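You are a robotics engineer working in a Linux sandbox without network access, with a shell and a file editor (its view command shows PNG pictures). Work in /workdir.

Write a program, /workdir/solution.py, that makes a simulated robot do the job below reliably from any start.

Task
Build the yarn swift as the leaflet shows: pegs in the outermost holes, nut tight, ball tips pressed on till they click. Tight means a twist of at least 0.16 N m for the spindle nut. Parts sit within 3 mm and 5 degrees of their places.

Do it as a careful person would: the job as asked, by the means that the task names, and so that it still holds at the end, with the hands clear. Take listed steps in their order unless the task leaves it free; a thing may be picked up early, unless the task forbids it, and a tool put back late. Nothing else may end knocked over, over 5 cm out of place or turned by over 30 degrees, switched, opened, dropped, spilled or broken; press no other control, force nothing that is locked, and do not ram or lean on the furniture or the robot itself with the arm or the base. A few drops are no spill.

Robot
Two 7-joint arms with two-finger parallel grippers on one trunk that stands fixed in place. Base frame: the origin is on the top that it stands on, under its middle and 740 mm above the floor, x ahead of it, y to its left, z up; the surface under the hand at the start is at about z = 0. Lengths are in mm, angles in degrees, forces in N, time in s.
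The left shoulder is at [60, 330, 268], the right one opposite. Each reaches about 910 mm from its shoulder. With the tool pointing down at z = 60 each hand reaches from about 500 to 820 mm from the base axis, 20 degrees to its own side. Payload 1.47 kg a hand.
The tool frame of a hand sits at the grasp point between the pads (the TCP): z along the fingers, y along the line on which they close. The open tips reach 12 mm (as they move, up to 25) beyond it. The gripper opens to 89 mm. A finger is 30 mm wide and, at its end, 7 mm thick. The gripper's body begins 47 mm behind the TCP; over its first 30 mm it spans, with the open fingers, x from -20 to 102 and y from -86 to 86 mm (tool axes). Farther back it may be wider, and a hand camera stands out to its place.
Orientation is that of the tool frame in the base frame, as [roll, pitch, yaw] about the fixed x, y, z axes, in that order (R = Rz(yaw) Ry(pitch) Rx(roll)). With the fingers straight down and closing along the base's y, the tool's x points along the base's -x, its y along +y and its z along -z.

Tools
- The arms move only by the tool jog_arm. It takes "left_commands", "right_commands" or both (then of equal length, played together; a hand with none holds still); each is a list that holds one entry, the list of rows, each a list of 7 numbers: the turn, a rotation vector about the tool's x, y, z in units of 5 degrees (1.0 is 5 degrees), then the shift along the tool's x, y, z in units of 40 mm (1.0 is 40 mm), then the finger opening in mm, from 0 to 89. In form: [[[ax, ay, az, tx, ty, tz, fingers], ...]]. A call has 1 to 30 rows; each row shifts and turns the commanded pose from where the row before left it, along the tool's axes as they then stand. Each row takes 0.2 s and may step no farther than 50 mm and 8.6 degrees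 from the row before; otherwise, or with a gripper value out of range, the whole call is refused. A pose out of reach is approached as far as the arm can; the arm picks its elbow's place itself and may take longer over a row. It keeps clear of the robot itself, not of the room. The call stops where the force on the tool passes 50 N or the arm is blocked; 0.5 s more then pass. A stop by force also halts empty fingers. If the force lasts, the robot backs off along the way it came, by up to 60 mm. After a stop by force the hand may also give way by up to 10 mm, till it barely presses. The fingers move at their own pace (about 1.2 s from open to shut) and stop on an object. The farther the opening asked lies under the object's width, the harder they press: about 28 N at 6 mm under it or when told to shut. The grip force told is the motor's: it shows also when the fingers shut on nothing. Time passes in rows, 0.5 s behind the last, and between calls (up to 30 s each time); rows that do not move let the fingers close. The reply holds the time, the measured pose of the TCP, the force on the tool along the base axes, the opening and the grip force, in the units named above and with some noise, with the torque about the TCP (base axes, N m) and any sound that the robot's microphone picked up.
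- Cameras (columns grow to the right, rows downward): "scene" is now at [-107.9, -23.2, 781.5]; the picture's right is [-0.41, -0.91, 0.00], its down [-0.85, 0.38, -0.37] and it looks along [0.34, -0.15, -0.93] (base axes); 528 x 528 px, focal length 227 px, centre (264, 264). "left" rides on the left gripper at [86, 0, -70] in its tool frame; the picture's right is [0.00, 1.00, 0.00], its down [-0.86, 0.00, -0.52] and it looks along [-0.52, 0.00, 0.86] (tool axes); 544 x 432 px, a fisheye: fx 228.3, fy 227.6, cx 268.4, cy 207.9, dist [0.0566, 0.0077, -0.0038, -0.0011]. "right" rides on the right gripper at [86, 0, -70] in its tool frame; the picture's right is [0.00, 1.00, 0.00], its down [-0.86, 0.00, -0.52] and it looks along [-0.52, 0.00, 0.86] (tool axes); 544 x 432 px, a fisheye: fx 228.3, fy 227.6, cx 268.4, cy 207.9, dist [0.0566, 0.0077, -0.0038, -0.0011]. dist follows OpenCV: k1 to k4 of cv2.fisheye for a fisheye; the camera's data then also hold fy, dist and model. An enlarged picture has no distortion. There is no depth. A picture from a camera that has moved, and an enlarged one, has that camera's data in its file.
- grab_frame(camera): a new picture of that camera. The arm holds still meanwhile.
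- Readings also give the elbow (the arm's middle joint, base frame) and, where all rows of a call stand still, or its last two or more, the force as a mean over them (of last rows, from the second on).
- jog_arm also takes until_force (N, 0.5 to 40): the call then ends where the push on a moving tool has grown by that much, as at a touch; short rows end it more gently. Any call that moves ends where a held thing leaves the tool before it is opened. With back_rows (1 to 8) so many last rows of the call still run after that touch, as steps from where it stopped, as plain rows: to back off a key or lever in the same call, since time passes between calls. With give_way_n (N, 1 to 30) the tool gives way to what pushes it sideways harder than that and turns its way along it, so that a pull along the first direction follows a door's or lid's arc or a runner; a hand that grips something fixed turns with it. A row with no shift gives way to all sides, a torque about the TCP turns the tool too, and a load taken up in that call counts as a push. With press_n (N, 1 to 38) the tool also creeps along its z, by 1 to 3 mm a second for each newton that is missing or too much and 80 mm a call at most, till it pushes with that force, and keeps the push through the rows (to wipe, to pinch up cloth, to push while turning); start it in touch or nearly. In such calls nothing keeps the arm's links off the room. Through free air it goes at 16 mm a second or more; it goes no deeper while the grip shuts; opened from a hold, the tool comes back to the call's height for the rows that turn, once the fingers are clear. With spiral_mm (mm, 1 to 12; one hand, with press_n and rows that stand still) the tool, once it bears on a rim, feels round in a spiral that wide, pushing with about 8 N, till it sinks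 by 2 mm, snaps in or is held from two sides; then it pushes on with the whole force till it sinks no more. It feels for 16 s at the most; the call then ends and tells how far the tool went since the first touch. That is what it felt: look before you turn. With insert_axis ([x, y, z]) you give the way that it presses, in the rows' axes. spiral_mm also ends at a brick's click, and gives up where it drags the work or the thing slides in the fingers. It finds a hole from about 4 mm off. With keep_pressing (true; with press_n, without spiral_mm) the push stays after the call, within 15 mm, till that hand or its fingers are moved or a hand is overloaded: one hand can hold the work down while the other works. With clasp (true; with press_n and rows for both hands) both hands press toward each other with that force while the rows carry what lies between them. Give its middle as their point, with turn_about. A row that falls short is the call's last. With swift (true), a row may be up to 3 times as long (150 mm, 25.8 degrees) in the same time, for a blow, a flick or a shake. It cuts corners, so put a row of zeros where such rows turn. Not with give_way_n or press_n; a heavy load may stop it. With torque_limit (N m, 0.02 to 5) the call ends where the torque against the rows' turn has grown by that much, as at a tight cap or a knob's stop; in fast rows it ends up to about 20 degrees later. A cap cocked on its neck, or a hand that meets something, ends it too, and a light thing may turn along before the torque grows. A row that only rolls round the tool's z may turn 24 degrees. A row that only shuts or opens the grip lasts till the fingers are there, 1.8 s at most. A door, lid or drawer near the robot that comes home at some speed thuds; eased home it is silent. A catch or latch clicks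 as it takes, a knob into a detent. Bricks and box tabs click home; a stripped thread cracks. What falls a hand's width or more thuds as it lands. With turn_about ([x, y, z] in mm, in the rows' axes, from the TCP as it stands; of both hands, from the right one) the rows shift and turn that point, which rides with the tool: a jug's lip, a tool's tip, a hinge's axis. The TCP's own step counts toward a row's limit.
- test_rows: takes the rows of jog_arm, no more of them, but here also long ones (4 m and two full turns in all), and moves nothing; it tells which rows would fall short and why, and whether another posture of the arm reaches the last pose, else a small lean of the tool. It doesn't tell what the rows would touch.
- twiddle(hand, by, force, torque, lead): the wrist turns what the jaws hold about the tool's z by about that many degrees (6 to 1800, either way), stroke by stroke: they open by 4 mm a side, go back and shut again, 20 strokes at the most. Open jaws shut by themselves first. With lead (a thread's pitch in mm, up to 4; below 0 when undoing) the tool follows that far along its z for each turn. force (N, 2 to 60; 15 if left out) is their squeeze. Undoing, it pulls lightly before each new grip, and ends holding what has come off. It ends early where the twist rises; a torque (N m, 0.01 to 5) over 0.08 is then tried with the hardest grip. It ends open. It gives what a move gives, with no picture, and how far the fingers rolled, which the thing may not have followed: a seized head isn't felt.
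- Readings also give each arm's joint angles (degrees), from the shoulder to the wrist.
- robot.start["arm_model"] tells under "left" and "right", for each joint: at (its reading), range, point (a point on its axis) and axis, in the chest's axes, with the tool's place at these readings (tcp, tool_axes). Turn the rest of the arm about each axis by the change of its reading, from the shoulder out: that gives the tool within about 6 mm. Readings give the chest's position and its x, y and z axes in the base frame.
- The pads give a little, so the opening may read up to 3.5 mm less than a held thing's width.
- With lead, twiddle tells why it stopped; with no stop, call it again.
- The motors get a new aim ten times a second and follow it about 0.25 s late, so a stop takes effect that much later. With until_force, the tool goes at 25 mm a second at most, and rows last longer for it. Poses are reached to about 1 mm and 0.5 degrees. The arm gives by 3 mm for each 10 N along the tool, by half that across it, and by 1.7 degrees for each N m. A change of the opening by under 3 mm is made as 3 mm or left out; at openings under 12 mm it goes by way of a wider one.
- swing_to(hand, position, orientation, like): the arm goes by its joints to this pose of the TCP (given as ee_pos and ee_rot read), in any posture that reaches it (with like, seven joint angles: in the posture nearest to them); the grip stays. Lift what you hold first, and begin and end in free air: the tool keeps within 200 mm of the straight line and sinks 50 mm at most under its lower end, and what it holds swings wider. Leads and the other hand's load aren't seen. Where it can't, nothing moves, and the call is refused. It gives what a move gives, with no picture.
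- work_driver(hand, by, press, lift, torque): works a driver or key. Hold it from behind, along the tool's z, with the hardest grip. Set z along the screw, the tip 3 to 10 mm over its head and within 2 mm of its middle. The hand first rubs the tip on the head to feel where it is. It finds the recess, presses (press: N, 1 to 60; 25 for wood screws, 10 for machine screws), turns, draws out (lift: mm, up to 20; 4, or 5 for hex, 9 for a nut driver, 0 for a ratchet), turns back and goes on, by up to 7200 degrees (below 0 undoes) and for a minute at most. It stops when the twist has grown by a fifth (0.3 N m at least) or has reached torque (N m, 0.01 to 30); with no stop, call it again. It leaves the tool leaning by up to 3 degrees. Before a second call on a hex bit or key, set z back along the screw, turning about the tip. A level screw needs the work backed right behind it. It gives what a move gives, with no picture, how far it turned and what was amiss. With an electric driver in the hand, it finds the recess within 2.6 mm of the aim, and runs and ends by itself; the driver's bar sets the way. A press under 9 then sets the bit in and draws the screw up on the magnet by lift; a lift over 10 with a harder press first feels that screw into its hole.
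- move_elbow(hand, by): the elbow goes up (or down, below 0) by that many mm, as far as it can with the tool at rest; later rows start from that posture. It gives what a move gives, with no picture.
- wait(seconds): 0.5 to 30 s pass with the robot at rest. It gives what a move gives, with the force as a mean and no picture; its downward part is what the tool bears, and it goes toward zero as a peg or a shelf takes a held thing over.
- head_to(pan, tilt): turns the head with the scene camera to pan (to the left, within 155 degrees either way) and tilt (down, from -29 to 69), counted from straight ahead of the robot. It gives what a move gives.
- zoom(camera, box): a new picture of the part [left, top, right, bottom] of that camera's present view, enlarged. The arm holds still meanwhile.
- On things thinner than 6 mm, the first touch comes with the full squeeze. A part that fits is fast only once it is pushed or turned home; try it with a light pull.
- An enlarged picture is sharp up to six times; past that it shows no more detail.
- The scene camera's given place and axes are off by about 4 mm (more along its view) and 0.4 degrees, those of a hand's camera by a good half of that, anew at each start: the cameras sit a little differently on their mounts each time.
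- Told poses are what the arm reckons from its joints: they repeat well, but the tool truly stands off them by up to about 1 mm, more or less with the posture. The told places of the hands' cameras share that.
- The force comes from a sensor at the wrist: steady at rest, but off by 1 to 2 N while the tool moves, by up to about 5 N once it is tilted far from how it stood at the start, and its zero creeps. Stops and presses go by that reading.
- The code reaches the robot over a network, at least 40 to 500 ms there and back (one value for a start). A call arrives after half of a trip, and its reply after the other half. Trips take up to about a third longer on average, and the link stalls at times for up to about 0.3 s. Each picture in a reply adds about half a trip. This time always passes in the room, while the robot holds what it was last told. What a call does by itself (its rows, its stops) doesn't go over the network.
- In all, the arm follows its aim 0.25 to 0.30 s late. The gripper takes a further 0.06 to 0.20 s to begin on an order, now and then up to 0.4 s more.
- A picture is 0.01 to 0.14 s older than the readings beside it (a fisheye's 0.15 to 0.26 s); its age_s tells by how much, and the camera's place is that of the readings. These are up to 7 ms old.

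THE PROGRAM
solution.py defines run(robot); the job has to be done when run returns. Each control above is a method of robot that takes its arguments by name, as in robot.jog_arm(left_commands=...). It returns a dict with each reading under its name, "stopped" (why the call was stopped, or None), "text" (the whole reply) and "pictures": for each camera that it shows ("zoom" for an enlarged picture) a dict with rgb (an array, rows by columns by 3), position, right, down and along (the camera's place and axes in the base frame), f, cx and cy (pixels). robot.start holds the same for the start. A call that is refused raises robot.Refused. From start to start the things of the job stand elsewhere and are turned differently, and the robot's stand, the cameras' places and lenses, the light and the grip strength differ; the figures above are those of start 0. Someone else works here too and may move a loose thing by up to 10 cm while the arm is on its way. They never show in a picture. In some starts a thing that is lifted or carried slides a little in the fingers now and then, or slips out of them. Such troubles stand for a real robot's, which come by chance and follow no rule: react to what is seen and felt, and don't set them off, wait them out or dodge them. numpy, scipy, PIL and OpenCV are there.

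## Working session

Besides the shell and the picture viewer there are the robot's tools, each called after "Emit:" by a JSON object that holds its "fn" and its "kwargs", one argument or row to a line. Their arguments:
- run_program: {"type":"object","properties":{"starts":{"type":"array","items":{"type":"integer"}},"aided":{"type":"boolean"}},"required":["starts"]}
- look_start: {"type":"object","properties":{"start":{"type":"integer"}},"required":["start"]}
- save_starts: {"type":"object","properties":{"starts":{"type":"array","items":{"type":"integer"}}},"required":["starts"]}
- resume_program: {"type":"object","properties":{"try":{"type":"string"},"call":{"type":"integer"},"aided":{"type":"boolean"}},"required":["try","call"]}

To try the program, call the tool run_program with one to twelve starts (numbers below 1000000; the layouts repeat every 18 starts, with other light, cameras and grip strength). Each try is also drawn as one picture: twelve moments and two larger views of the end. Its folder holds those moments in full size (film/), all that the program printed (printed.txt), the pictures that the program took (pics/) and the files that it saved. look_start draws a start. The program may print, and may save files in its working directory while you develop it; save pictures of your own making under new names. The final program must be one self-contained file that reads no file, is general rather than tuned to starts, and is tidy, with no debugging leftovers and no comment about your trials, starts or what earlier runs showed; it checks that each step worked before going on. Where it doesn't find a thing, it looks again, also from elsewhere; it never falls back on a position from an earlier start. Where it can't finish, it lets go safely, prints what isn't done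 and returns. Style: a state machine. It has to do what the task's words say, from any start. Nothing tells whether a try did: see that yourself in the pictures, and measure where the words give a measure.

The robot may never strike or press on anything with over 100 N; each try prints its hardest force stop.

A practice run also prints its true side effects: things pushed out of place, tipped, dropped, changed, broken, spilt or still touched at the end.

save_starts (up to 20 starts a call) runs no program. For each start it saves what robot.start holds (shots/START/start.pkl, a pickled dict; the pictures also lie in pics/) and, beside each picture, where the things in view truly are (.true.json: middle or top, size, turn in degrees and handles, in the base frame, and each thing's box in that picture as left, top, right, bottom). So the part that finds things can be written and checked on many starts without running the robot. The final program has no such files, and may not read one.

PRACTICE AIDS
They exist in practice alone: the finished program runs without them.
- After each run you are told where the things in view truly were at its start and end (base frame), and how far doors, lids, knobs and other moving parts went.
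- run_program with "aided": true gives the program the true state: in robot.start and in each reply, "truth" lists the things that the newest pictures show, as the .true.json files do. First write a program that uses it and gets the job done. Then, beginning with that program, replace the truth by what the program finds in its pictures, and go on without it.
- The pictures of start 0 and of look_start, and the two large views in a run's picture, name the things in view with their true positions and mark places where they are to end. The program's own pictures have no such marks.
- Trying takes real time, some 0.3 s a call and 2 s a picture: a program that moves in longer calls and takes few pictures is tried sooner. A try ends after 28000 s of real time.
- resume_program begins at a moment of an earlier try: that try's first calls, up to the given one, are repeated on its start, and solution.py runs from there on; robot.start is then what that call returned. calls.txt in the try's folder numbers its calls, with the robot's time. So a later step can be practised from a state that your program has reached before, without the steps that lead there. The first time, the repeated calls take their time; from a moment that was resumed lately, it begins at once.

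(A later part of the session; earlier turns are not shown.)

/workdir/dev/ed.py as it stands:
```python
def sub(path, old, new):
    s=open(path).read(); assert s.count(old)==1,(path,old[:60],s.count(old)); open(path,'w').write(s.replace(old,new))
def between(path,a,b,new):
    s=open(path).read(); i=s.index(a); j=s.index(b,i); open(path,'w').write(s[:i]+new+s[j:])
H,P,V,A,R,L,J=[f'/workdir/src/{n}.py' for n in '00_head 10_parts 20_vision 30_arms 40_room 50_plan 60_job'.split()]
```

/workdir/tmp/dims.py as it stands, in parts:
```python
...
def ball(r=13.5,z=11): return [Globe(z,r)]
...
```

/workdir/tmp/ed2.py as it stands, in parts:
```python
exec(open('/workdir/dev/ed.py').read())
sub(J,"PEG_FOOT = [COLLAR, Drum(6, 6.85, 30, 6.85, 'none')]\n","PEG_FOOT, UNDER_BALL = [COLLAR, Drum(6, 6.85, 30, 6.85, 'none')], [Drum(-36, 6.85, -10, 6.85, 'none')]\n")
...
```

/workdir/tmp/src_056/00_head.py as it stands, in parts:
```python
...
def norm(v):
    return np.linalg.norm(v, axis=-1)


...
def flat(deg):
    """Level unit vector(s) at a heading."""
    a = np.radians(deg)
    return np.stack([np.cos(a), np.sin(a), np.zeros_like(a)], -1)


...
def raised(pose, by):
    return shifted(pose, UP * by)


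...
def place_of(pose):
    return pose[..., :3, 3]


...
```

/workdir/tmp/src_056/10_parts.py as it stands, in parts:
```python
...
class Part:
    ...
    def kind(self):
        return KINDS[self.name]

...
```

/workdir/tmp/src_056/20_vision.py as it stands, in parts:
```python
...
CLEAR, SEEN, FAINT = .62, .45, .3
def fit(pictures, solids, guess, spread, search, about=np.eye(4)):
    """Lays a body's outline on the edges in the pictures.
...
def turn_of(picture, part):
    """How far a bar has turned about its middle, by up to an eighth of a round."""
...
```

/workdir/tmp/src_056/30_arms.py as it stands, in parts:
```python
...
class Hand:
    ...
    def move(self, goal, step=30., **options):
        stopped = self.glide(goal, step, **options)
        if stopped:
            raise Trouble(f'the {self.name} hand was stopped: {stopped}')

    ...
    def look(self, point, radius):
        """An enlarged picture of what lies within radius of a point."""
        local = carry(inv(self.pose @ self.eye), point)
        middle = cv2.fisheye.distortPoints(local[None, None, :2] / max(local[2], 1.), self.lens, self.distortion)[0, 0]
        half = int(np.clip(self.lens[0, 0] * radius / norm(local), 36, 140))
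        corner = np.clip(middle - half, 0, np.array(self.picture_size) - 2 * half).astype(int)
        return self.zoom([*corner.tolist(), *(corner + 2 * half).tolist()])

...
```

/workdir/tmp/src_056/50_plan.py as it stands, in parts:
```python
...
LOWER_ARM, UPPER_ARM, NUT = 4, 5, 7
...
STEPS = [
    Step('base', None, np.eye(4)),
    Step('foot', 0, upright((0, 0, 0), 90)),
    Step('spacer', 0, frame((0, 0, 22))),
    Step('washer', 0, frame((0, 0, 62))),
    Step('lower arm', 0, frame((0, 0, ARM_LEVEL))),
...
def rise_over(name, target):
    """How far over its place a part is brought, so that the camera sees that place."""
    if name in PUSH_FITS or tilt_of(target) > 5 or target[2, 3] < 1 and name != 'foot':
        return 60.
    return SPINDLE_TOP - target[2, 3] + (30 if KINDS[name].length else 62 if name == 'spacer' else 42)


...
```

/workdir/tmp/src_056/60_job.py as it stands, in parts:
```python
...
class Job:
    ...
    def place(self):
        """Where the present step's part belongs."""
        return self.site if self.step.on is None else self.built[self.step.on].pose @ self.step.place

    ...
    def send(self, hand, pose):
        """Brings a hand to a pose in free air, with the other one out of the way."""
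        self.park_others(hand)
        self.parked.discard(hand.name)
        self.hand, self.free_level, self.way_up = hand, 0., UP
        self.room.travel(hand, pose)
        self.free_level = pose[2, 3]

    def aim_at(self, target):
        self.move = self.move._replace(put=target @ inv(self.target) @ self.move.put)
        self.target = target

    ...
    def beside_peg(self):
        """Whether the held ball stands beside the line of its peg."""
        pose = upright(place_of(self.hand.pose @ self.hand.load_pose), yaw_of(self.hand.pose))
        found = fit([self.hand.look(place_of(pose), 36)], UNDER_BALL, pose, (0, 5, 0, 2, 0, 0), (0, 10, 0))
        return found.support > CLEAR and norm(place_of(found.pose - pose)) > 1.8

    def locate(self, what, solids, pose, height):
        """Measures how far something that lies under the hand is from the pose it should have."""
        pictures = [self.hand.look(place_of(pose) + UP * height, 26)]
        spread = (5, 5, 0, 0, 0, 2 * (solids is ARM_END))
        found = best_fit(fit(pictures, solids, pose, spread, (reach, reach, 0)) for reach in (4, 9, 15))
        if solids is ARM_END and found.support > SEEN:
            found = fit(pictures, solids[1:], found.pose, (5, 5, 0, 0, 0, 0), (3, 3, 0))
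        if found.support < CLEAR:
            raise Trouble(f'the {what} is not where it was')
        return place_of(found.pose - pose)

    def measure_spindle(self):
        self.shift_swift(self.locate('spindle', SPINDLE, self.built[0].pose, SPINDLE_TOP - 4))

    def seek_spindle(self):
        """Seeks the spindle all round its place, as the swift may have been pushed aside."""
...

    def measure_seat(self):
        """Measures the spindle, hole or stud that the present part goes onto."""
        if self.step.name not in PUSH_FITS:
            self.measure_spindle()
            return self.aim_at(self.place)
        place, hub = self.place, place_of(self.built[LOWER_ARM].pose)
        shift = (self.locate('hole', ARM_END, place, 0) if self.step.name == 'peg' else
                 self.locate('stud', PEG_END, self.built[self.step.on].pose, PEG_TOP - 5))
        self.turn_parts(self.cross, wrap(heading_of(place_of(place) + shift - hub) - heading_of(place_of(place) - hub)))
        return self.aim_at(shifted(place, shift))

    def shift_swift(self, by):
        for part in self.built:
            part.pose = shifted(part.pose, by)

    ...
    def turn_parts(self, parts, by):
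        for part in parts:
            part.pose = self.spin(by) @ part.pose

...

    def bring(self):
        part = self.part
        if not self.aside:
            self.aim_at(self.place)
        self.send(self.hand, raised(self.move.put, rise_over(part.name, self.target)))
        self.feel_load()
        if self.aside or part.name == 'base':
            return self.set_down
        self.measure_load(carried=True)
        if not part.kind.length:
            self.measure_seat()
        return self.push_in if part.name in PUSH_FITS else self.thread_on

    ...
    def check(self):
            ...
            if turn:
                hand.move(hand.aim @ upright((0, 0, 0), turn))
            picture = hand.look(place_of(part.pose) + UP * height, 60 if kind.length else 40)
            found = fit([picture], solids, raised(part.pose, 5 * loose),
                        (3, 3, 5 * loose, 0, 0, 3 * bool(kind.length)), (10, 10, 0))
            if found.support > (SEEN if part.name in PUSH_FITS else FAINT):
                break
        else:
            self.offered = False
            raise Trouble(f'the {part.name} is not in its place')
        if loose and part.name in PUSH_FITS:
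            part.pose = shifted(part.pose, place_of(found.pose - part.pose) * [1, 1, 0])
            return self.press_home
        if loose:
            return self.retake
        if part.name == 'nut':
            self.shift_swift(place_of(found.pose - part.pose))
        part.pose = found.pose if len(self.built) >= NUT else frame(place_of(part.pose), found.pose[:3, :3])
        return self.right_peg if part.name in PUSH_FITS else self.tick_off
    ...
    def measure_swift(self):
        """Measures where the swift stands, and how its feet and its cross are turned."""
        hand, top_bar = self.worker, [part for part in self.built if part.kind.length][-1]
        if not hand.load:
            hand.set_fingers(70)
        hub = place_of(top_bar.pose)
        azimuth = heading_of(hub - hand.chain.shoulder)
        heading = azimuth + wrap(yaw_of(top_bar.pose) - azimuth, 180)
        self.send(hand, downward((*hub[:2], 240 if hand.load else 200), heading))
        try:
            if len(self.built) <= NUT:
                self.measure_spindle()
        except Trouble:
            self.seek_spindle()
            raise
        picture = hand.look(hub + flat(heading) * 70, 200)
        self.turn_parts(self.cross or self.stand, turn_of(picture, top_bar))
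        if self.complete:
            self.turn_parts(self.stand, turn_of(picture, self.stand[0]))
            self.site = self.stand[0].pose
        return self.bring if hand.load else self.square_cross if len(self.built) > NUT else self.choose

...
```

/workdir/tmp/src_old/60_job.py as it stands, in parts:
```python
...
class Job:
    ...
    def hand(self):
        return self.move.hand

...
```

```bash
cd /workdir && cat > tmp/e1.py <<'EOF'
exec(open('/workdir/dev/ed.py').read())
sub(J, """            found = fit(pictures, solids[1:], found.pose, (5, 5, 0, 0, 0, 0), (3, 3, 0))
""", """            mouth = fit(pictures, solids[1:], found.pose, (5, 5, 0, 0, 0, 0), (3, 3, 0))
            found = mouth if mouth.support > CLEAR else found
""")
sub(J, """        return found.support > CLEAR and norm(place_of(found.pose - pose)) > 1.8
""", """        return found.support < CLEAR or norm(place_of(found.pose - pose)) > 1.8
""")
sub(J, '''"""Whether the held ball stands beside the line of its peg."""''', '''"""Whether the peg is anywhere but right under the held ball."""''')
sub(J, """        try:
            if len(self.built) <= NUT:
                self.measure_spindle()
        except Trouble:
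            self.seek_spindle()
            raise
        picture = hand.look(hub + flat(heading) * 70, 200)
        self.turn_parts(self.cross or self.stand, turn_of(picture, top_bar))
""", """        self.measure_hub()
        picture = hand.look(hub + flat(heading) * 70, 200)
        self.turn_parts(self.cross or self.stand, turn_of(picture, top_bar))
        for part, step in zip(self.built[NUT + 1:], STEPS[NUT + 1:]):
            part.pose = self.built[step.on].pose @ step.place
""")
sub(J, """    def measure_seat(self):
""", """    def measure_hub(self):
        \"\"\"Measures where the swift stands: by its nut or, till that is on, by its spindle.\"\"\"
        if len(self.built) > NUT:
            nut = self.built[NUT]
            with suppress(Trouble):
                self.shift_swift(self.locate('nut', nut.kind.solids, nut.pose, nut.kind.top))
            return
        try:
            self.measure_spindle()
        except Trouble:
            self.seek_spindle()
            raise

    def measure_seat(self):
""")
sub(J, """            self.offered = False
            if self.troubles % (6 if part.name == 'peg' else 2) == 0 and not self.aside:
""", """            rolled, self.offered = part.name == 'ball' and self.offered, False
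            if (rolled or self.troubles % (6 if part.name == 'peg' else 2) == 0) and not self.aside:
""")
EOF
python3 tmp/e1.py && sed -n 1,116p src/00_head.py && sed -n 1,120p src/50_plan.py
```

```text
"""Builds the yarn swift as its leaflet shows.

Lengths are in mm, angles in degrees, forces in N. A pose is a 4 x 4 matrix. A part's own frame
lies in the middle of its underside (a peg's under its collar), z up and x along a bar.
"""
import math
from collections import namedtuple
from contextlib import suppress
from copy import copy
from itertools import islice, product

import cv2
import numpy as np
from scipy.optimize import least_squares
from scipy.sparse.csgraph import dijkstra
from scipy.spatial.transform import Rotation as Rot


class Trouble(Exception):
    """A step did not go as it should."""


# ---------------------------------------------------------------- geometry

UP = np.array([0., 0., 1.])


def norm(v):
    return np.linalg.norm(v, axis=-1)


def dot(a, b):
    return np.sum(a * b, -1)


def unit(v):
    return v / np.maximum(norm(v), 1e-9)[..., None]


def wrap(deg, period=360.):
    return (deg + period / 2) % period - period / 2


def lattice(*ranges):
    """A row for each combination of the values."""
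    return np.stack(np.meshgrid(*ranges), -1).reshape(-1, len(ranges))


def flat(deg):
    """Level unit vector(s) at a heading."""
    a = np.radians(deg)
    return np.stack([np.cos(a), np.sin(a), np.zeros_like(a)], -1)


def heading_of(v):
    return np.degrees(np.arctan2(v[..., 1], v[..., 0]))


def frame(place=(0, 0, 0), axes=np.eye(3)):
    place, axes = np.asarray(place, float), np.asarray(axes, float)
    pose = np.zeros(np.broadcast_shapes(place.shape[:-1], axes.shape[:-2]) + (4, 4))
    pose[..., :3, :3], pose[..., :3, 3], pose[..., 3, 3] = axes, place, 1
    return pose


def upright(place, yaw=0.):
    ahead = flat(np.asarray(yaw, float))
    return frame(place, np.stack([ahead, np.cross(UP, ahead), UP + 0 * ahead], -1))


def downward(place, heading, lean=0.):
    """Tool pose: fingers down, the camera toward heading, the wrist leaning that way by lean."""
    heading, lean = np.broadcast_arrays(np.asarray(heading, float), np.radians(lean))
    ahead, c, s = flat(heading), np.cos(lean)[..., None], np.sin(lean)[..., None]
    return frame(place, np.stack([ahead * c - UP * s, flat(heading - 90), -UP * c - ahead * s], -1))


def nudge(six):
    """Pose from a shift and a rotation vector."""
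    return frame(six[:3], Rot.from_rotvec(six[3:], degrees=True).as_matrix())


def shifted(pose, by):
    return frame(pose[..., :3, 3] + by, pose[..., :3, :3])


def raised(pose, by):
    return shifted(pose, UP * by)


def carry(pose, points):
    return np.asarray(points, float) @ pose[:3, :3].T + pose[:3, 3]


def place_of(pose):
    return pose[..., :3, 3]


def yaw_of(pose):
    return heading_of(pose[..., :3, 0])


def tilt_of(pose):
    return math.degrees(math.acos(np.clip(pose[2, 2], -1, 1)))


def turn_between(a, b):
    return Rot.from_matrix(a[:3, :3].T @ b[:3, :3]).as_rotvec(degrees=True)


def between(a, b, share):
    turn = Rot.from_rotvec(turn_between(a, b) * share, degrees=True).as_matrix()
    return frame(place_of(a) + (place_of(b) - place_of(a)) * share, a[:3, :3] @ turn)


inv = np.linalg.inv


# ---------------------------------------------------------------- planning

HOVER, LIFT, FINGER_PLAY, FINGER_HALF = 70., 10., 14., 15.
ARM_LEVEL = 70.
QUARTERS = (0, 90, 180, 270)
LOWER_ARM, UPPER_ARM, NUT = 4, 5, 7
TALL = ('base', 'peg')

# A step of the leaflet: the part, the step whose part carries it, and its place on that part.
Step = namedtuple('Step', 'name on place')
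STEPS = [
    Step('base', None, np.eye(4)),
    Step('foot', 0, upright((0, 0, 0), 90)),
    Step('spacer', 0, frame((0, 0, 22))),
    Step('washer', 0, frame((0, 0, 62))),
    Step('lower arm', 0, frame((0, 0, ARM_LEVEL))),
    Step('upper arm', LOWER_ARM, upright((0, 0, 0), 90)),
    Step('washer', 0, frame((0, 0, ARM_LEVEL + 18))),
    Step('nut', 0, frame((0, 0, ARM_LEVEL + 28))),
    *(Step('peg', arm, upright(flat(yaw) * PEG_RADIUS + UP * 18, yaw))
      for arm in (LOWER_ARM, UPPER_ARM) for yaw in (0, 180)),
    *(Step('ball', peg, frame((0, 0, PEG_SHOULDER))) for peg in range(8, 12)),
]

# How a part is taken: the width between the fingers, how low their tips may go, and the choices
# of lean, of the place along a bar and of the camera's heading.
Grip = namedtuple('Grip', 'width floor leans offsets headings', defaults=((0,), (0,)))
GRIPS = {
    'base': Grip(8.2, 58, (0, 15, 28), (0,), range(0, 180, 15)),
    'foot': Grip(40, 2.5, (0, 12), (68,)),
    'lower arm': Grip(34, 2, (0, 12, -12), (44, 70), (180, 0)),
    'upper arm': Grip(34, 2, (0, 12, -12), (44, 70), (180, 0)),
    'spacer': Grip(38, 27, (0, 12, -12)),
    'washer': Grip(32, 1, (0, 7, -7)),
    'nut': Grip(30.5, 3, (0,)),
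    'peg': Grip(14, 45, (0, 15, -15, 30)),
    'ball': Grip(27.8, 1.5, (0, 12, -12)),
}
# Leans, and holds off the pads' middle, that only serve to fetch a small part out of a tight corner.
STEEP_LEANS, EDGE_OFFSETS = (12, 20, 27, 33, -20, -27, -35, -45), (0, 9, -9)
# The hand can lean this far either way at the table, so it rights a fallen part by up to their difference.
LEAST_LEAN, MOST_LEAN = -62, 33
FALLEN_LEANS = (LEAST_LEAN, -45, -20, 0, 20, MOST_LEAN)
FALLEN_OFFSETS = {'base': (34, 60), 'peg': (6, -24, 34), 'ball': (-2,)}
DRAG, DRAG_LEANS = 45., (0, 15, 30, -15, -30, -45, -58)
DRAG_OFFSETS = {'base': (45, -45), 'lower arm': (45, -45), 'foot': (0, 50, -50), 'upper arm': (0, 50, -50),
                'washer': (0, 9), 'nut': (0, 9)}

# A push fit: the heights over its seat at which a part meets its mate, gets tight, stays on by itself
# and is handed over to the fingertips; the steps of force that lead it in, and the most that the fingers' hold bears.
PushFit = namedtuple('PushFit', 'meets tight stays enough forces firm')
PUSH_FITS = {'peg': PushFit(PEG_STEM, 12.5, 10.5, 4, (7, 11, 14), 14),
             'ball': PushFit(PEG_TOP - PEG_SHOULDER, 9.5, 8, 4.5, (3.5, 5, 6.5), 10)}
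PUSH_TILT = 7.


def hover_over(part, picks, slant):
    """From where the hand comes to a part: from over it or, slanting, along the fingers."""
    if part.name in TALL:
        return raised(picks, HOVER * (2 if part.fallen else 1))
    return raised(picks, LIFT) @ frame(UP * (LIFT - HOVER)) if slant else raised(picks, HOVER)


class Move(namedtuple('Move', 'score hand part width hold pick put slant drags', defaults=(False,))):
    """hold is the tool's pose in the part's frame; pick and put are the tool's poses in the room."""

    @property
    def hover(self):
        return hover_over(self.part, self.pick, self.slant)


def grips_of(part, cornered):
    """The grips to try on a part; more of them if it lies where the usual ones don't reach it."""
    grip = GRIPS[part.name]
    if part.fallen:
        offsets = FALLEN_OFFSETS.get(part.name, (0,))
        grip = Grip(44 if part.name == 'spacer' else grip.width, 1.5, FALLEN_LEANS, offsets, (180, 0))
        return [grip if cornered else grip._replace(offsets=offsets[:1], headings=(180,))]
    if cornered and not part.kind.length:
        return [grip._replace(leans=STEEP_LEANS), grip._replace(leans=(0, 7, -7), offsets=EDGE_OFFSETS)]
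    return [grip]


def holds_of(part, grip):
    """Tool poses in a part's frame, each with its drawback."""
    found, toll = [], .06 if part.fallen else 12 / max(*grip.leans, 1)
    own_bar = obstacles_of('base', np.eye(4))[:1] if part.name == 'base' else []
    for lean, offset, heading in product(grip.leans, grip.offsets, grip.headings):
        # The fingers' lower corner stands so near that their slanting edge meets the part low down.
        side, a = math.copysign(1, lean), math.radians(abs(lean))
        beside = min(FINGER_HALF * math.cos(a), min(part.kind.top / 4 - 1, 4) / max(math.tan(a), .01))
        corner = downward((offset, 0, grip.floor) + flat(heading) * side * beside, heading, lean)
        hold = inv(part.rest) @ corner @ frame((-side * FINGER_HALF, 0, -tip_reach(grip.width)))
        if gaps(own_bar, placed(hold, gripper_balls(grip.width + FINGER_PLAY))) > 2:
            found.append((hold, abs(lean) * toll + (offset - grip.offsets[0]) ** 2 / 30))
    return found


def spins(name, pose):
    """A part's pose at each heading that will do as well."""
    turns = upright((0, 0, 0), np.arange(0., 360, 180 if KINDS[name].length else 15))
    return frame(place_of(pose), turns[:, :3, :3] @ pose[:3, :3])


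def alike(part):
    """The poses in which a part would lie just as it does."""
    return spins(part.name, part.pose) if abs(part.pose[2, 2]) > .99 else part.pose[None]


def needs_righting(part):
    return part.fallen and part.name not in TALL


def next_poses(part, target):
    """Where a part may go next: to the target or, if it has to be righted first, less tilted to where it lies."""
    if not needs_righting(part):
        return spins(part.name, target)
    now = round(tilt_of(part.pose))
```

```bash
cd /workdir && ls -d 05* runs/05* 2>/dev/null | head -40; cat dev/lg.sh; cat dev/build.py; cat dev/lib.py | head -80
```

```text
runs/050_start118
runs/051_start118
runs/051_start120
runs/051_start124
runs/051_start125
runs/051_start126
runs/051_start127
runs/051_start128
runs/051_start129
runs/051_start130
runs/051_start131
runs/051_start132
runs/051_start133
runs/052_start118
runs/053_start134
runs/053_start135
runs/053_start136
runs/053_start137
runs/053_start138
runs/053_start139
runs/053_start140
runs/053_start141
runs/053_start142
runs/053_start143
runs/053_start144
runs/053_start145
runs/054_start145
runs/055_start132
runs/056_start101
runs/056_start106
runs/056_start120
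runs/056_start127
runs/056_start131
runs/056_start133
runs/056_start135
runs/056_start143
runs/056_start145
runs/056_start90
runs/056_start97
runs/056_start99
#!/bin/bash
# lg.sh run [from-pattern]
sed 's/  */ /g; s/\[ /[/g; s/ \]/]/g; s/until_force/uf/; s/jog_a/j/' /workdir/runs/$1/log.txt | grep -v "^ File\|^ ~\|^ state\|^ try\|^ else\|^ raise\|^Traceback\|^ while" | cut -c1-${2:-220}
import sys,glob,re,base64,zlib
# build.py final | dev [rundir call [experiment.py]]
src=''.join(open(f).read() for f in sorted(glob.glob('/workdir/src/*.py')))
if sys.argv[1]!='final':
    states=re.findall(r'    def (\w+)\(self\):',src[src.index('# -- states'):])
    states=[s for s in states if s not in('seat_pose','let_go')]
    res=None
    if len(sys.argv)>2:
        c=int(sys.argv[3]); res=(c,base64.b64encode(zlib.compress(open(glob.glob(f'/workdir/runs/{sys.argv[2]}*/state_{c:04d}.pkl')[0],'rb').read())).decode())
    src+=f'\n_STATES={states}\n_RESUME={res!r}\n'+open('/workdir/dev/trailer.py').read()
    if len(sys.argv)>4: src+=open(sys.argv[4]).read()
compile(src,'solution.py','exec'); open('/workdir/solution.py','w').write(src)
import glob, json, sys, time, pickle, os
for _f in sorted(glob.glob('/workdir/src/*.py')): exec(compile(open(_f).read(), _f, 'exec'))
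np.set_printoptions(precision=2, suppress=True, linewidth=160)
def load(f):
    c=json.load(open(f[:-4]+'.json'))
    for k in ('position','right','down','along','dist'):
        if k in c: c[k]=np.array(c[k],float)
    c['rgb']=cv2.imread(f)[...,::-1].copy(); return c
def pic(run,i,mount=np.eye(4)): return Picture(load(glob.glob(f'/workdir/runs/{run}*/pics/{i:03d}_*.png')[0]),mount)
def draw(p,solids,pose,text=''):
    im=p.rgb.astype(np.uint8)[...,::-1].copy(); t=Trace(p,solids,pose)
    for u in t.pixels: cv2.circle(im,tuple(int(v*16) for v in u),22,(0,255,0),-1,cv2.LINE_AA,4)
    cv2.putText(im,text,(4,22),0,.7,(0,255,255),2); return im
def sheet(ims,cols,size,out='/workdir/tmp/a.png'):
    ims=[cv2.resize(i,(size,size*i.shape[0]//i.shape[1]),interpolation=cv2.INTER_AREA) for i in ims]
    ims+=[0*ims[0]]*(-len(ims)%cols)
    cv2.imwrite(out,np.vstack([np.hstack(ims[i:i+cols]) for i in range(0,len(ims),cols)]))
class FakeRobot:
    class Refused(Exception): pass
    def __init__(s,st): s.start=pickle.load(open(f'/workdir/shots/{st}/start.pkl','rb'))
def fake_room(st):
    r=FakeRobot(st); rd={k:v for k,v in r.start.items() if k!='pictures'}
    hands=[Hand(r,n,rd) for n in('left','right')]; room=Room(hands,pickle.load(open('/workdir/tmp/sides.pkl','rb'))[st]); room.parts=[]
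    L=pickle.load(open('/workdir/tmp/layouts.pkl','rb'))[st]
    for k,v in L.items():
        v=sorted(v,key=lambda p:p[1,3]); names={'foot':['base','foot'],'arm':['lower arm','upper arm']}.get(k,[k]*4)
        room.parts+=[Part(n,p) for n,p in zip(names,v)]
    room.parts+=[Part('peg',L['rack'][0]@frame((x,0,22))) for x in RACK_PLACES]
    return room
def topview(room,extra=(),text=''):
    im=np.full((300,620,3),255,np.uint8); y0=room.table_sides[1]+60
    def px(p): return (int((y0-p[1])*.4),int((650-p[0])*.4))
    def box(o,c):
        h=np.array(o.half,float)
        if h[0]==0 and abs(o.pose[2,2])<.5: cv2.line(im,px(carry(o.pose,-h)),px(carry(o.pose,h)),(0,160,0),5)
        elif h[0]==0: cv2.circle(im,px(place_of(o.pose)),int(o.radius*.4),c,1)
        else: cv2.polylines(im,[cv2.convexHull(np.array([px(carry(o.pose,h*[a,b,d])) for a in(-1,1) for b in(-1,1) for d in(-1,1)]))],True,c,1)
    for o in room.walls()+MAST+room.columns(): box(o,(0,0,0))
    for p in room.parts:
        for o in obstacles_of(p.name,p.pose): box(o,(0,0,200) if p.name=='ball' else (150,80,0))
    for n,p in extra:
        for o in obstacles_of(n,p): box(o,(0,160,0))
    cv2.putText(im,text,(4,18),0,.55,(0,0,0),1); return im
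def state(run,call):
    G=globals()
    class U(pickle.Unpickler):
        def persistent_load(s,i): return None if i=='robot' else G[i]
    return U(open(glob.glob(f'/workdir/runs/{run}*/state_{call:04d}.pkl')[0],'rb')).load()[0]
def logged(run,n):
    """picture, solids, guess, result of a logged fit"""
    d=glob.glob(f'/workdir/runs/{run}*')[0]
    rec=[r for r in pickle.load(open(d+'/fits.pkl','rb')) if r[0]==n][0]; told,pose,gr=rec[2][0]
    best=None
    for f in glob.glob(d+'/pics/*zoom.json'):
        c=json.load(open(f)); e=norm(np.array(c['position'])-place_of(told))+norm(np.array(c['along'])-told[:3,2])*50
        if e<.5:
            P=Picture(load(f[:-5]+'.png'),inv(told)@pose,gr); k=(abs(P.project(carry(rec[4],[0,0,np.mean([s[1][0] if s[0]=='Drum' else 10 for s in rec[7]])]))-272).max())
            if best is None or k<best[0]: best=(k,P)
    return best[1],[globals()[a](*b) for a,b in rec[7]],rec[3],rec[4]
from scipy.spatial import cKDTree
def dims(factory,views,free=None):
    """views: (picture, pose, free axes 'xyz')"""
    d=np.array(factory.__defaults__,float); d0=d.copy(); poses=[v[1] for v in views]
    for it in range(7):
        T=[]
        for k,(P,_,ax) in enumerate(views):
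            r=fit([P],factory(*d),poses[k],[5*('x' in ax),5*('y' in ax),5*('z' in ax),0,0,0],(3*('x' in ax),3*('y' in ax),0) if it==0 else (0,0,0)); poses[k]=r.pose
            t=Trace(P,factory(*d),r.pose); t.snap(P.slopes(1.3),1.4 if it<3 else .6); T.append(t)
        def res(v):
            out=[]
            for k,(P,_,ax) in enumerate(views):
                t=T[k]; X=poses[k]@frame(v[len(d)+3*k:][:3]*[a in ax for a in 'xyz']); eye=carry(inv(X),place_of(P.pose))
                pts,tg=(np.vstack(a) for a in zip(*(e for s in factory(*v[:len(d)]) for e in s.edges(eye))))
                _,j=cKDTree(pts).query(t.points); pts,tg=pts[j],tg[j]
                u=P.project(carry(X,pts)); n=unit((P.project(carry(X,pts+.1*tg))-u)[:,::-1]*[1,-1]); n*=np.sign(np.sum(n*t.normals,1))[:,None]
                out.append(t.weights*np.sum((u-t.edges)*n,1)/t.scale)
            return np.concatenate(out)
        v=np.r_[d,np.zeros(3*len(views))]; r=res(v); J=np.clip(np.stack([(res(v+1e-3*e)-r)/1e-3 for e in np.eye(len(v))],1),-4,4); w=1/(1+(r/.3)**2)
        v=v-np.linalg.solve(J.T@(w[:,None]*J)+.3*np.eye(len(v)),J.T@(w*r)); d=v[:len(d)]
        poses=[X@frame(v[len(d)+3*k:][:3]) for k,X in enumerate(poses)]
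```

```bash
cd /workdir && dev/lg.sh 056_start143 | grep -n -i "fit\|hole" | tail -30; sed -n 120,305p src/50_plan.py
```

```text
825: fit 165 best_fit sup 0.78 n 82 at [477.7 298.2 88.] d [-0.9 0.2 0.] [0. 0. -0.1]
826: fit 166 best_fit sup 0.78 n 82 at [477.7 298.2 88.] d [-0.9 0.2 0.] [0. 0. -0.1]
827: fit 167 best_fit sup 0.78 n 82 at [477.7 298.2 88.] d [-0.9 0.2 0.] [0. 0. -0.1]
828: fit 168 locate sup 0.60 n 25 at [477.7 298.1 88.] d [-0. -0. 0.] [0. 0. 0.]
829:TROUBLE the hole is not where it was
830:PRINT the hole is not where it was
836: fit 169 turn_of sup 0.26 n 315 at [303.1 200. 70.] d [-1.3 -1.1 0.] [0. 0. -0.]
839: fit 170 measure_load sup 0.78 n 161 at [477.9 300.4 144.2] d [0.8 0.2 -3.7] [-0. -0.8 0.]
840: fit 171 best_fit sup 0.72 n 81 at [477.6 298.1 88.] d [-1. -0.5 0.] [0. 0. -0.3]
841: fit 172 best_fit sup 0.72 n 81 at [477.6 298.1 88.] d [-1. -0.5 0.] [0. 0. -0.3]
842: fit 173 best_fit sup 0.72 n 81 at [477.6 298.1 88.] d [-1. -0.5 0.] [0. 0. -0.3]
843: fit 174 locate sup 0.40 n 25 at [477.6 298.1 88.] d [-0. -0.1 0.] [0. 0. 0.]
844:TROUBLE the hole is not where it was
845:PRINT the hole is not where it was
851: fit 175 turn_of sup 0.27 n 324 at [302.6 200.6 70.] d [-1.4 -0.3 0.] [0. 0. 0.5]
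854: fit 176 measure_load sup 0.83 n 158 at [478.2 299.8 144.2] d [-0. -0.1 -0.1] [0. 0. -0.]
855: fit 177 best_fit sup 0.73 n 82 at [477.6 298.2 88.] d [-1. -0.5 0.] [0. 0. -0.4]
856: fit 178 best_fit sup 0.73 n 82 at [477.6 298.2 88.] d [-1. -0.5 0.] [0. 0. -0.4]
857: fit 179 best_fit sup 0.73 n 82 at [477.6 298.2 88.] d [-1. -0.4 0.] [0. 0. -0.4]
858: fit 180 locate sup 0.44 n 25 at [477.6 298.1 88.] d [-0. -0.1 0.] [0. 0. 0.]
859:TROUBLE the hole is not where it was
860:PRINT the hole is not where it was
866: fit 181 turn_of sup 0.30 n 319 at [302.7 200.7 70.] d [-1.2 -0.3 0.] [0. 0. 0.4]
869: fit 182 measure_load sup 0.81 n 161 at [478.6 300. 143.9] d [0.3 0.2 -0.5] [-0. -0.3 -0.]
870: fit 183 best_fit sup 0.70 n 82 at [477.2 298.2 88.] d [-1.3 0.1 0.] [0. 0. -0.3]
871: fit 184 best_fit sup 0.70 n 82 at [477.2 298.2 88.] d [-1.3 0.1 0.] [0. 0. -0.3]
872: fit 185 best_fit sup 0.70 n 82 at [477.2 298.2 88.] d [-1.3 0.1 0.] [0. 0. -0.3]
873: fit 186 locate sup 0.40 n 25 at [477.3 298.1 88.] d [-0. -0.1 0.] [0. 0. 0.]
874:TROUBLE the hole is not where it was
875:PRINT the hole is not where it was
    now = round(tilt_of(part.pose))
    least = now + LEAST_LEAN - MOST_LEAN
    tilt = min([rest for rest in RESTS[part.name] if least <= rest < now], default=least)
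    return spins(part.name, part.ground @ resting(part.name, tilt))


def rise_over(name, target):
    """How far over its place a part is brought, so that the camera sees that place."""
    if name in PUSH_FITS or tilt_of(target) > 5 or target[2, 3] < 1 and name != 'foot':
        return 60.
    return SPINDLE_TOP - target[2, 3] + (30 if KINDS[name].length else 62 if name == 'spacer' else 42)


def ease(room, hand, stops, obstacles, opening):
    """How well a hand can work at each of some poses: a score and the joint angles.

    stops holds these poses and, alike, the others that it passes on the same errand without a change of posture.
    """
    poses = np.concatenate(stops)
    q, ok = hand.chain.inverse(poses)
    first, gap = q[:len(stops[0])], np.full(len(q), -1.)
    ok &= (abs(q - np.tile(first, (len(stops), 1))).max(1) < 70) & ~hand.shuns(poses)
    if ok.any():
        gap[ok] = room.clearance(hand, q[ok], obstacles, gripper_balls(opening))
    score = np.minimum(gap, 20) - np.maximum(abs(q[:, 6]) - 60, 0) / 20 - np.maximum(abs(q[:, 3] - 104) - 64, 0) / 2
    return np.where(gap > 2, score, -np.inf).reshape(len(stops), -1).min(0), first


def stops_for(room, name, puts, target):
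    """The tool's poses over a part's place, on it and, where it is pushed on, with the cross tipped."""
    stops = [puts, raised(puts, rise_over(name, target))]
    if name in PUSH_FITS and target[2, 3] > ARM_LEVEL:
        hub = place_of(room.named('base')[0].pose) + UP * ARM_LEVEL
        stops.append(tipping(hub, place_of(target), PUSH_TILT) @ puts)
    return stops


def moves_for(room, hand, part, targets, cornered=False, slant=False):
    """Ways for one hand to bring a part to one of the target poses, which share one place."""
    grips, target = grips_of(part, cornered), targets[0]
    obstacles, opening = room.obstacles(hand, without=[part]), grips[0].width + FINGER_PLAY
    below = [p for p in room.parts if p.fitted and norm(place_of(p.pose)[:2] - place_of(target)[:2]) < 10]
    beside = room.obstacles(hand, without=[part] + below)
    found = []
    for hold, drawback in (entry for grip in grips for entry in holds_of(part, grip)):
        picks, puts = alike(part) @ hold, targets @ hold
        if not LEAST_LEAN - 1 < math.degrees(math.atan2(-puts[0, 2, 0], -puts[0, 2, 2])) < MOST_LEAN + 1:
            continue
        pick_scores, pick_q = ease(room, hand, [picks, hover_over(part, picks, slant)], obstacles, opening)
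        if pick_scores.max() == -np.inf:
            continue
        put_scores, put_q = ease(room, hand, stops_for(room, part.name, puts, target), beside, opening)
        scores = pick_scores[:, None] + put_scores - abs(pick_q[:, None, 6] - put_q[:, 6]) / 40 - drawback
        for i, j in zip(*np.unravel_index(np.argsort(-scores, None)[:4], scores.shape)):
            if scores[i, j] > -np.inf:
                found.append(Move(scores[i, j], hand, part, grips[0].width, hold, picks[i], puts[j], slant))
    return found


def can_carry(room, move):
    """Whether a free way leads to a part that has strayed, and from where a part is lifted to where it is lowered."""
    hand, name, load_pose = move.hand, move.part.name, inv(move.hold)
    ends = np.stack([move.hover, raised(move.put, rise_over(name, move.put @ load_pose))])
    q, empty = hand.chain.inverse(ends)[0], gripper_balls(hand.width)
    if move.part.misses and room.route(hand, hand.joints, q[0], room.obstacles(hand), empty) is None:
        return False
    if move.drags:
        return True
    balls = np.vstack([gripper_balls(move.width), placed(load_pose, part_balls(name))])
    obstacles = room.obstacles(hand, without=[move.part])
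    return room.clearance(hand, q, obstacles, balls).min() > 1 and room.route(hand, *q, obstacles, balls) is not None


def best_of(room, moves):
    return next((move for move in sorted(moves, key=lambda move: -move.score)[:8] if can_carry(room, move)), None)


def moves_toward(room, hand, parts, target):
    return [move for part in parts for move in moves_for(room, hand, part, next_poses(part, target))]


def rank_sites(room, hand, near):
    """Poses for the base foot near a pose, by the room that they leave the swift and the hand."""
    base, = room.named('base')
    grid = lattice(np.arange(-100., 241, 10), np.arange(-200., 201, 10), np.arange(-85., 86, 5))
    sites = upright(place_of(near) + grid * [1, 1, 0], yaw_of(near) + grid[:, 2])
    fixed = room.walls() + MAST + room.columns()
    lying = fixed + room.shapes(p for p in room.parts if p is not base)
    standing = fixed + room.shapes(room.named('leaflet', 'rack'))
    standing += [post(*place_of(p.pose)[:2], 60 if p.kind.length else 30, 0, 200)
                 for p in room.named('lower arm', 'upper arm', 'washer', 'nut', 'peg', 'ball')]

    def cross(radii, z, radius):
        return np.array([(*(flat(yaw) * r)[:2], z, radius) for yaw in QUARTERS for r in radii])

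    ends = placed(sites, cross([PEG_RADIUS], 0, 0))[..., :2]
    spans = norm(ends - hand.chain.shoulder[:2])
    score = np.minimum.reduce([norm(place_of(sites)[:, :2] - hand.chain.shoulder[:2]) - 195,
                               spans.min(1) - 130, 620 - spans.max(1), ends[..., 0].min(1) - 60,
                               ends[..., 1].min(1) - room.table_sides[0], room.table_sides[1] - ends[..., 1].max(1)])
    for obstacles, balls in ((lying, cross(range(30, 140, 26), 11, 22)),
                             (standing, np.vstack([cross(range(80, 210, 25), 78, 19), cross([PEG_RADIUS], 170, 25)]))):
        open_ = score > 0
        score[open_] = np.minimum(score[open_], gaps(obstacles, placed(sites[open_], balls)))
    score = np.minimum(score, 45) - norm(grid[:, :2]) / 60 - abs(grid[:, 2]) / 40 - 999 * (score < 5)
    while score.max() > -100:
        best = score.argmax()
        yield sites[best]
        score[norm((grid - grid[best]) * [1, 1, 2]) < 35] = -999


def landings(room, worker, part, target):
    """The part as it would lie at free places from which the worker can bring it on; the handiest first."""
    room, (right, left) = copy(room), room.table_sides
    room.parts = [other for other in room.parts if other is not part]
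    taken = MAST + room.columns() + room.shapes(room.parts)
    spots = lattice(np.arange(60., 520, 30), np.arange(right + 60, left - 60, 30), [0.])
    spots = spots[gaps(taken, placed(frame(spots), np.array([(0, 0, z, 60) for z in (10, 70, 130)]))) > 0]
    spots = spots[np.argsort(norm(spots - place_of(part.pose + target) / 2))]
    for spot, turn in product(spots[:120:5], (0, 45, -45, 90) if part.fallen or part.kind.length else (0,)):
        landing = Part(part.name, upright(spot, heading_of(worker.chain.shoulder - spot) + turn) @ part.rest)
        balls = placed(landing.pose, part_balls(part.name))
        if (room.on_table(balls) and gaps(taken, balls) > 15
                and any(move.score > 10 for move in moves_toward(room, worker, [landing], target))):
            yield landing


def best_relay(room, worker, parts, target, slant):
    """A move that sets one of the parts down where the worker can take it."""
    for hand, part in product(sorted(room.hands, key=lambda h: h is not worker), parts):
        choices = (moves_for(room, hand, part, alike(landing), True, slant)
                   for landing in islice(landings(room, worker, part, target), 12))
        for moves in islice(filter(None, choices), 4):
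            move = best_of(room, moves)
            if move:
                return move
    return None


def ways_out(room, part):
    """The best free shifts along the table for a cornered part, each with the room that it has after it."""
    taken = [o._replace(pad=40) for o in MAST + room.columns()] + room.shapes(p for p in room.parts if p is not part)
    ways = DRAG * flat(np.arange(0., 360, 15))
    poses = shifted(part.pose, np.linspace(0, 1, 8)[:, None, None] * ways)
    free = gaps(taken, placed(poses, part_balls(part.name)))
    open_ = (free[0] < 50) & (free.min(0) > np.minimum(free[0], 8) - 2)
    open_ &= room.on_table(place_of(part.pose) + 2 * ways[:, None])
    return sorted(zip(ways[open_], free[-1, open_]), key=lambda entry: -entry[1])[:3]


def best_drag(room, parts):
    """A move that slides one of the parts out of a tight corner under the shut fingertips."""
    found = []
    for hand, part in product(room.hands, parts):
        kind, width, obstacles = part.kind, GRIPS[part.name].width, room.obstacles(hand, without=[part])
        offsets, headings, leans = lattice(DRAG_OFFSETS.get(part.name, (0,)), range(0, 360, 15), DRAG_LEANS).T
        top = place_of(part.ground) + UP * 2 * carry(part.pose, UP * (kind.bottom + kind.top) / 2)[2]
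        for (way, free), slant in product(ways_out(room, part), (False, True)):
            picks = downward(top + np.outer(offsets, part.pose[:3, 0] if kind.length else unit(way)), headings, leans)
            picks = picks @ frame(np.outer(np.sign(leans), (-FINGER_HALF, 0, 0)) - UP * SHUT_TIP)
            puts = shifted(picks, way)
            stops = [picks, puts, hover_over(part, puts, slant), hover_over(part, picks, slant)]
            scores = np.minimum(ease(room, hand, stops, obstacles, 0)[0],
                                ease(room, hand, stops[-1:], obstacles, width + FINGER_PLAY)[0])
            scores += free - abs(leans) / 4 - abs(offsets) / 8
            i = scores.argmax()
            if scores[i] > -np.inf:
                hold = inv(part.pose) @ picks[i]
                found.append(Move(scores[i], hand, part, width, hold, picks[i], puts[i], slant, drags=True))
    return best_of(room, found)


def rehearse(room, hand, site):
    """How many of the steps a hand can do with the base at a site."""
    room, built = copy(room), []
    room.parts = [copy(part) for part in room.parts]
    for step in STEPS:
        target = site if step.on is None else built[step.on].pose @ step.place
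        spare = [part for part in room.named(step.name) if not part.fitted]
        move = best_of(room, moves_toward(room, hand, spare, target))
        part = move.part if move else spare[0]
        if not move and (part.kind.length and not part.misses or not any(landings(room, hand, part, target))):
            break
        part.pose, part.fitted = target, True
        built.append(part)
    return len(built)
```

```bash
cd /workdir && cat > tmp/e1.py <<'EOF'
exec(open('/workdir/dev/ed.py').read())
sub(J, """    def bring(self):
        part = self.part
        if not self.aside:
            self.aim_at(self.place)
        self.send(self.hand, raised(self.move.put, rise_over(part.name, self.target)))
""", """    def bring(self):
        \"\"\"Carries the part over its place. A peg can hide its hole, so each new try holds it at another height.\"\"\"
        part = self.part
        if not self.aside:
            self.aim_at(self.place)
        higher = 15 * (self.troubles % 3) if part.name == 'peg' else 0
        self.send(self.hand, raised(self.move.put, rise_over(part.name, self.target) + higher))
""")
EOF
python3 tmp/e1.py && (time python3 tmp/mock.py 0.02 17 3) 2>&1 | tail -30; python3 dev/build.py final; python3 tmp/unused.py
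```

```text
The yarn swift is built.
17 17 built 16 calls 694
the washer is not in the fingers as it was taken
the nut is not in the fingers as it was taken
The yarn swift is built.
3 3 built 16 calls 666

real	0m22.129s
user	0m23.370s
sys	0m0.264s
unused top run
unused local edges eye 169
unused local edges eye 182
unused local edges eye 192
unused local edges eye 702
['        trials = fine + [*seeds[i], yaws[scores[:, i].argmax()]]', '        rates = rate(trials[:, :2], trials[:, 2])', '        x, y, yaw = trials[rates >= rates.max() * .97].mean(0)', '    def score(trial):', '        trace = Trace(picture, solids, trial)']
```

```bash
cd /workdir && rm -rf tmp/src_057 && cp -r src tmp/src_057 && cp solution.py tmp/final_057.py && tail -5 solution.py && wc -l solution.py && awk 'length>120' solution.py | wc -l
```

```text
def run(robot):
    job = Job(robot)
    job.run(job.survey)
2193 solution.py
0
```

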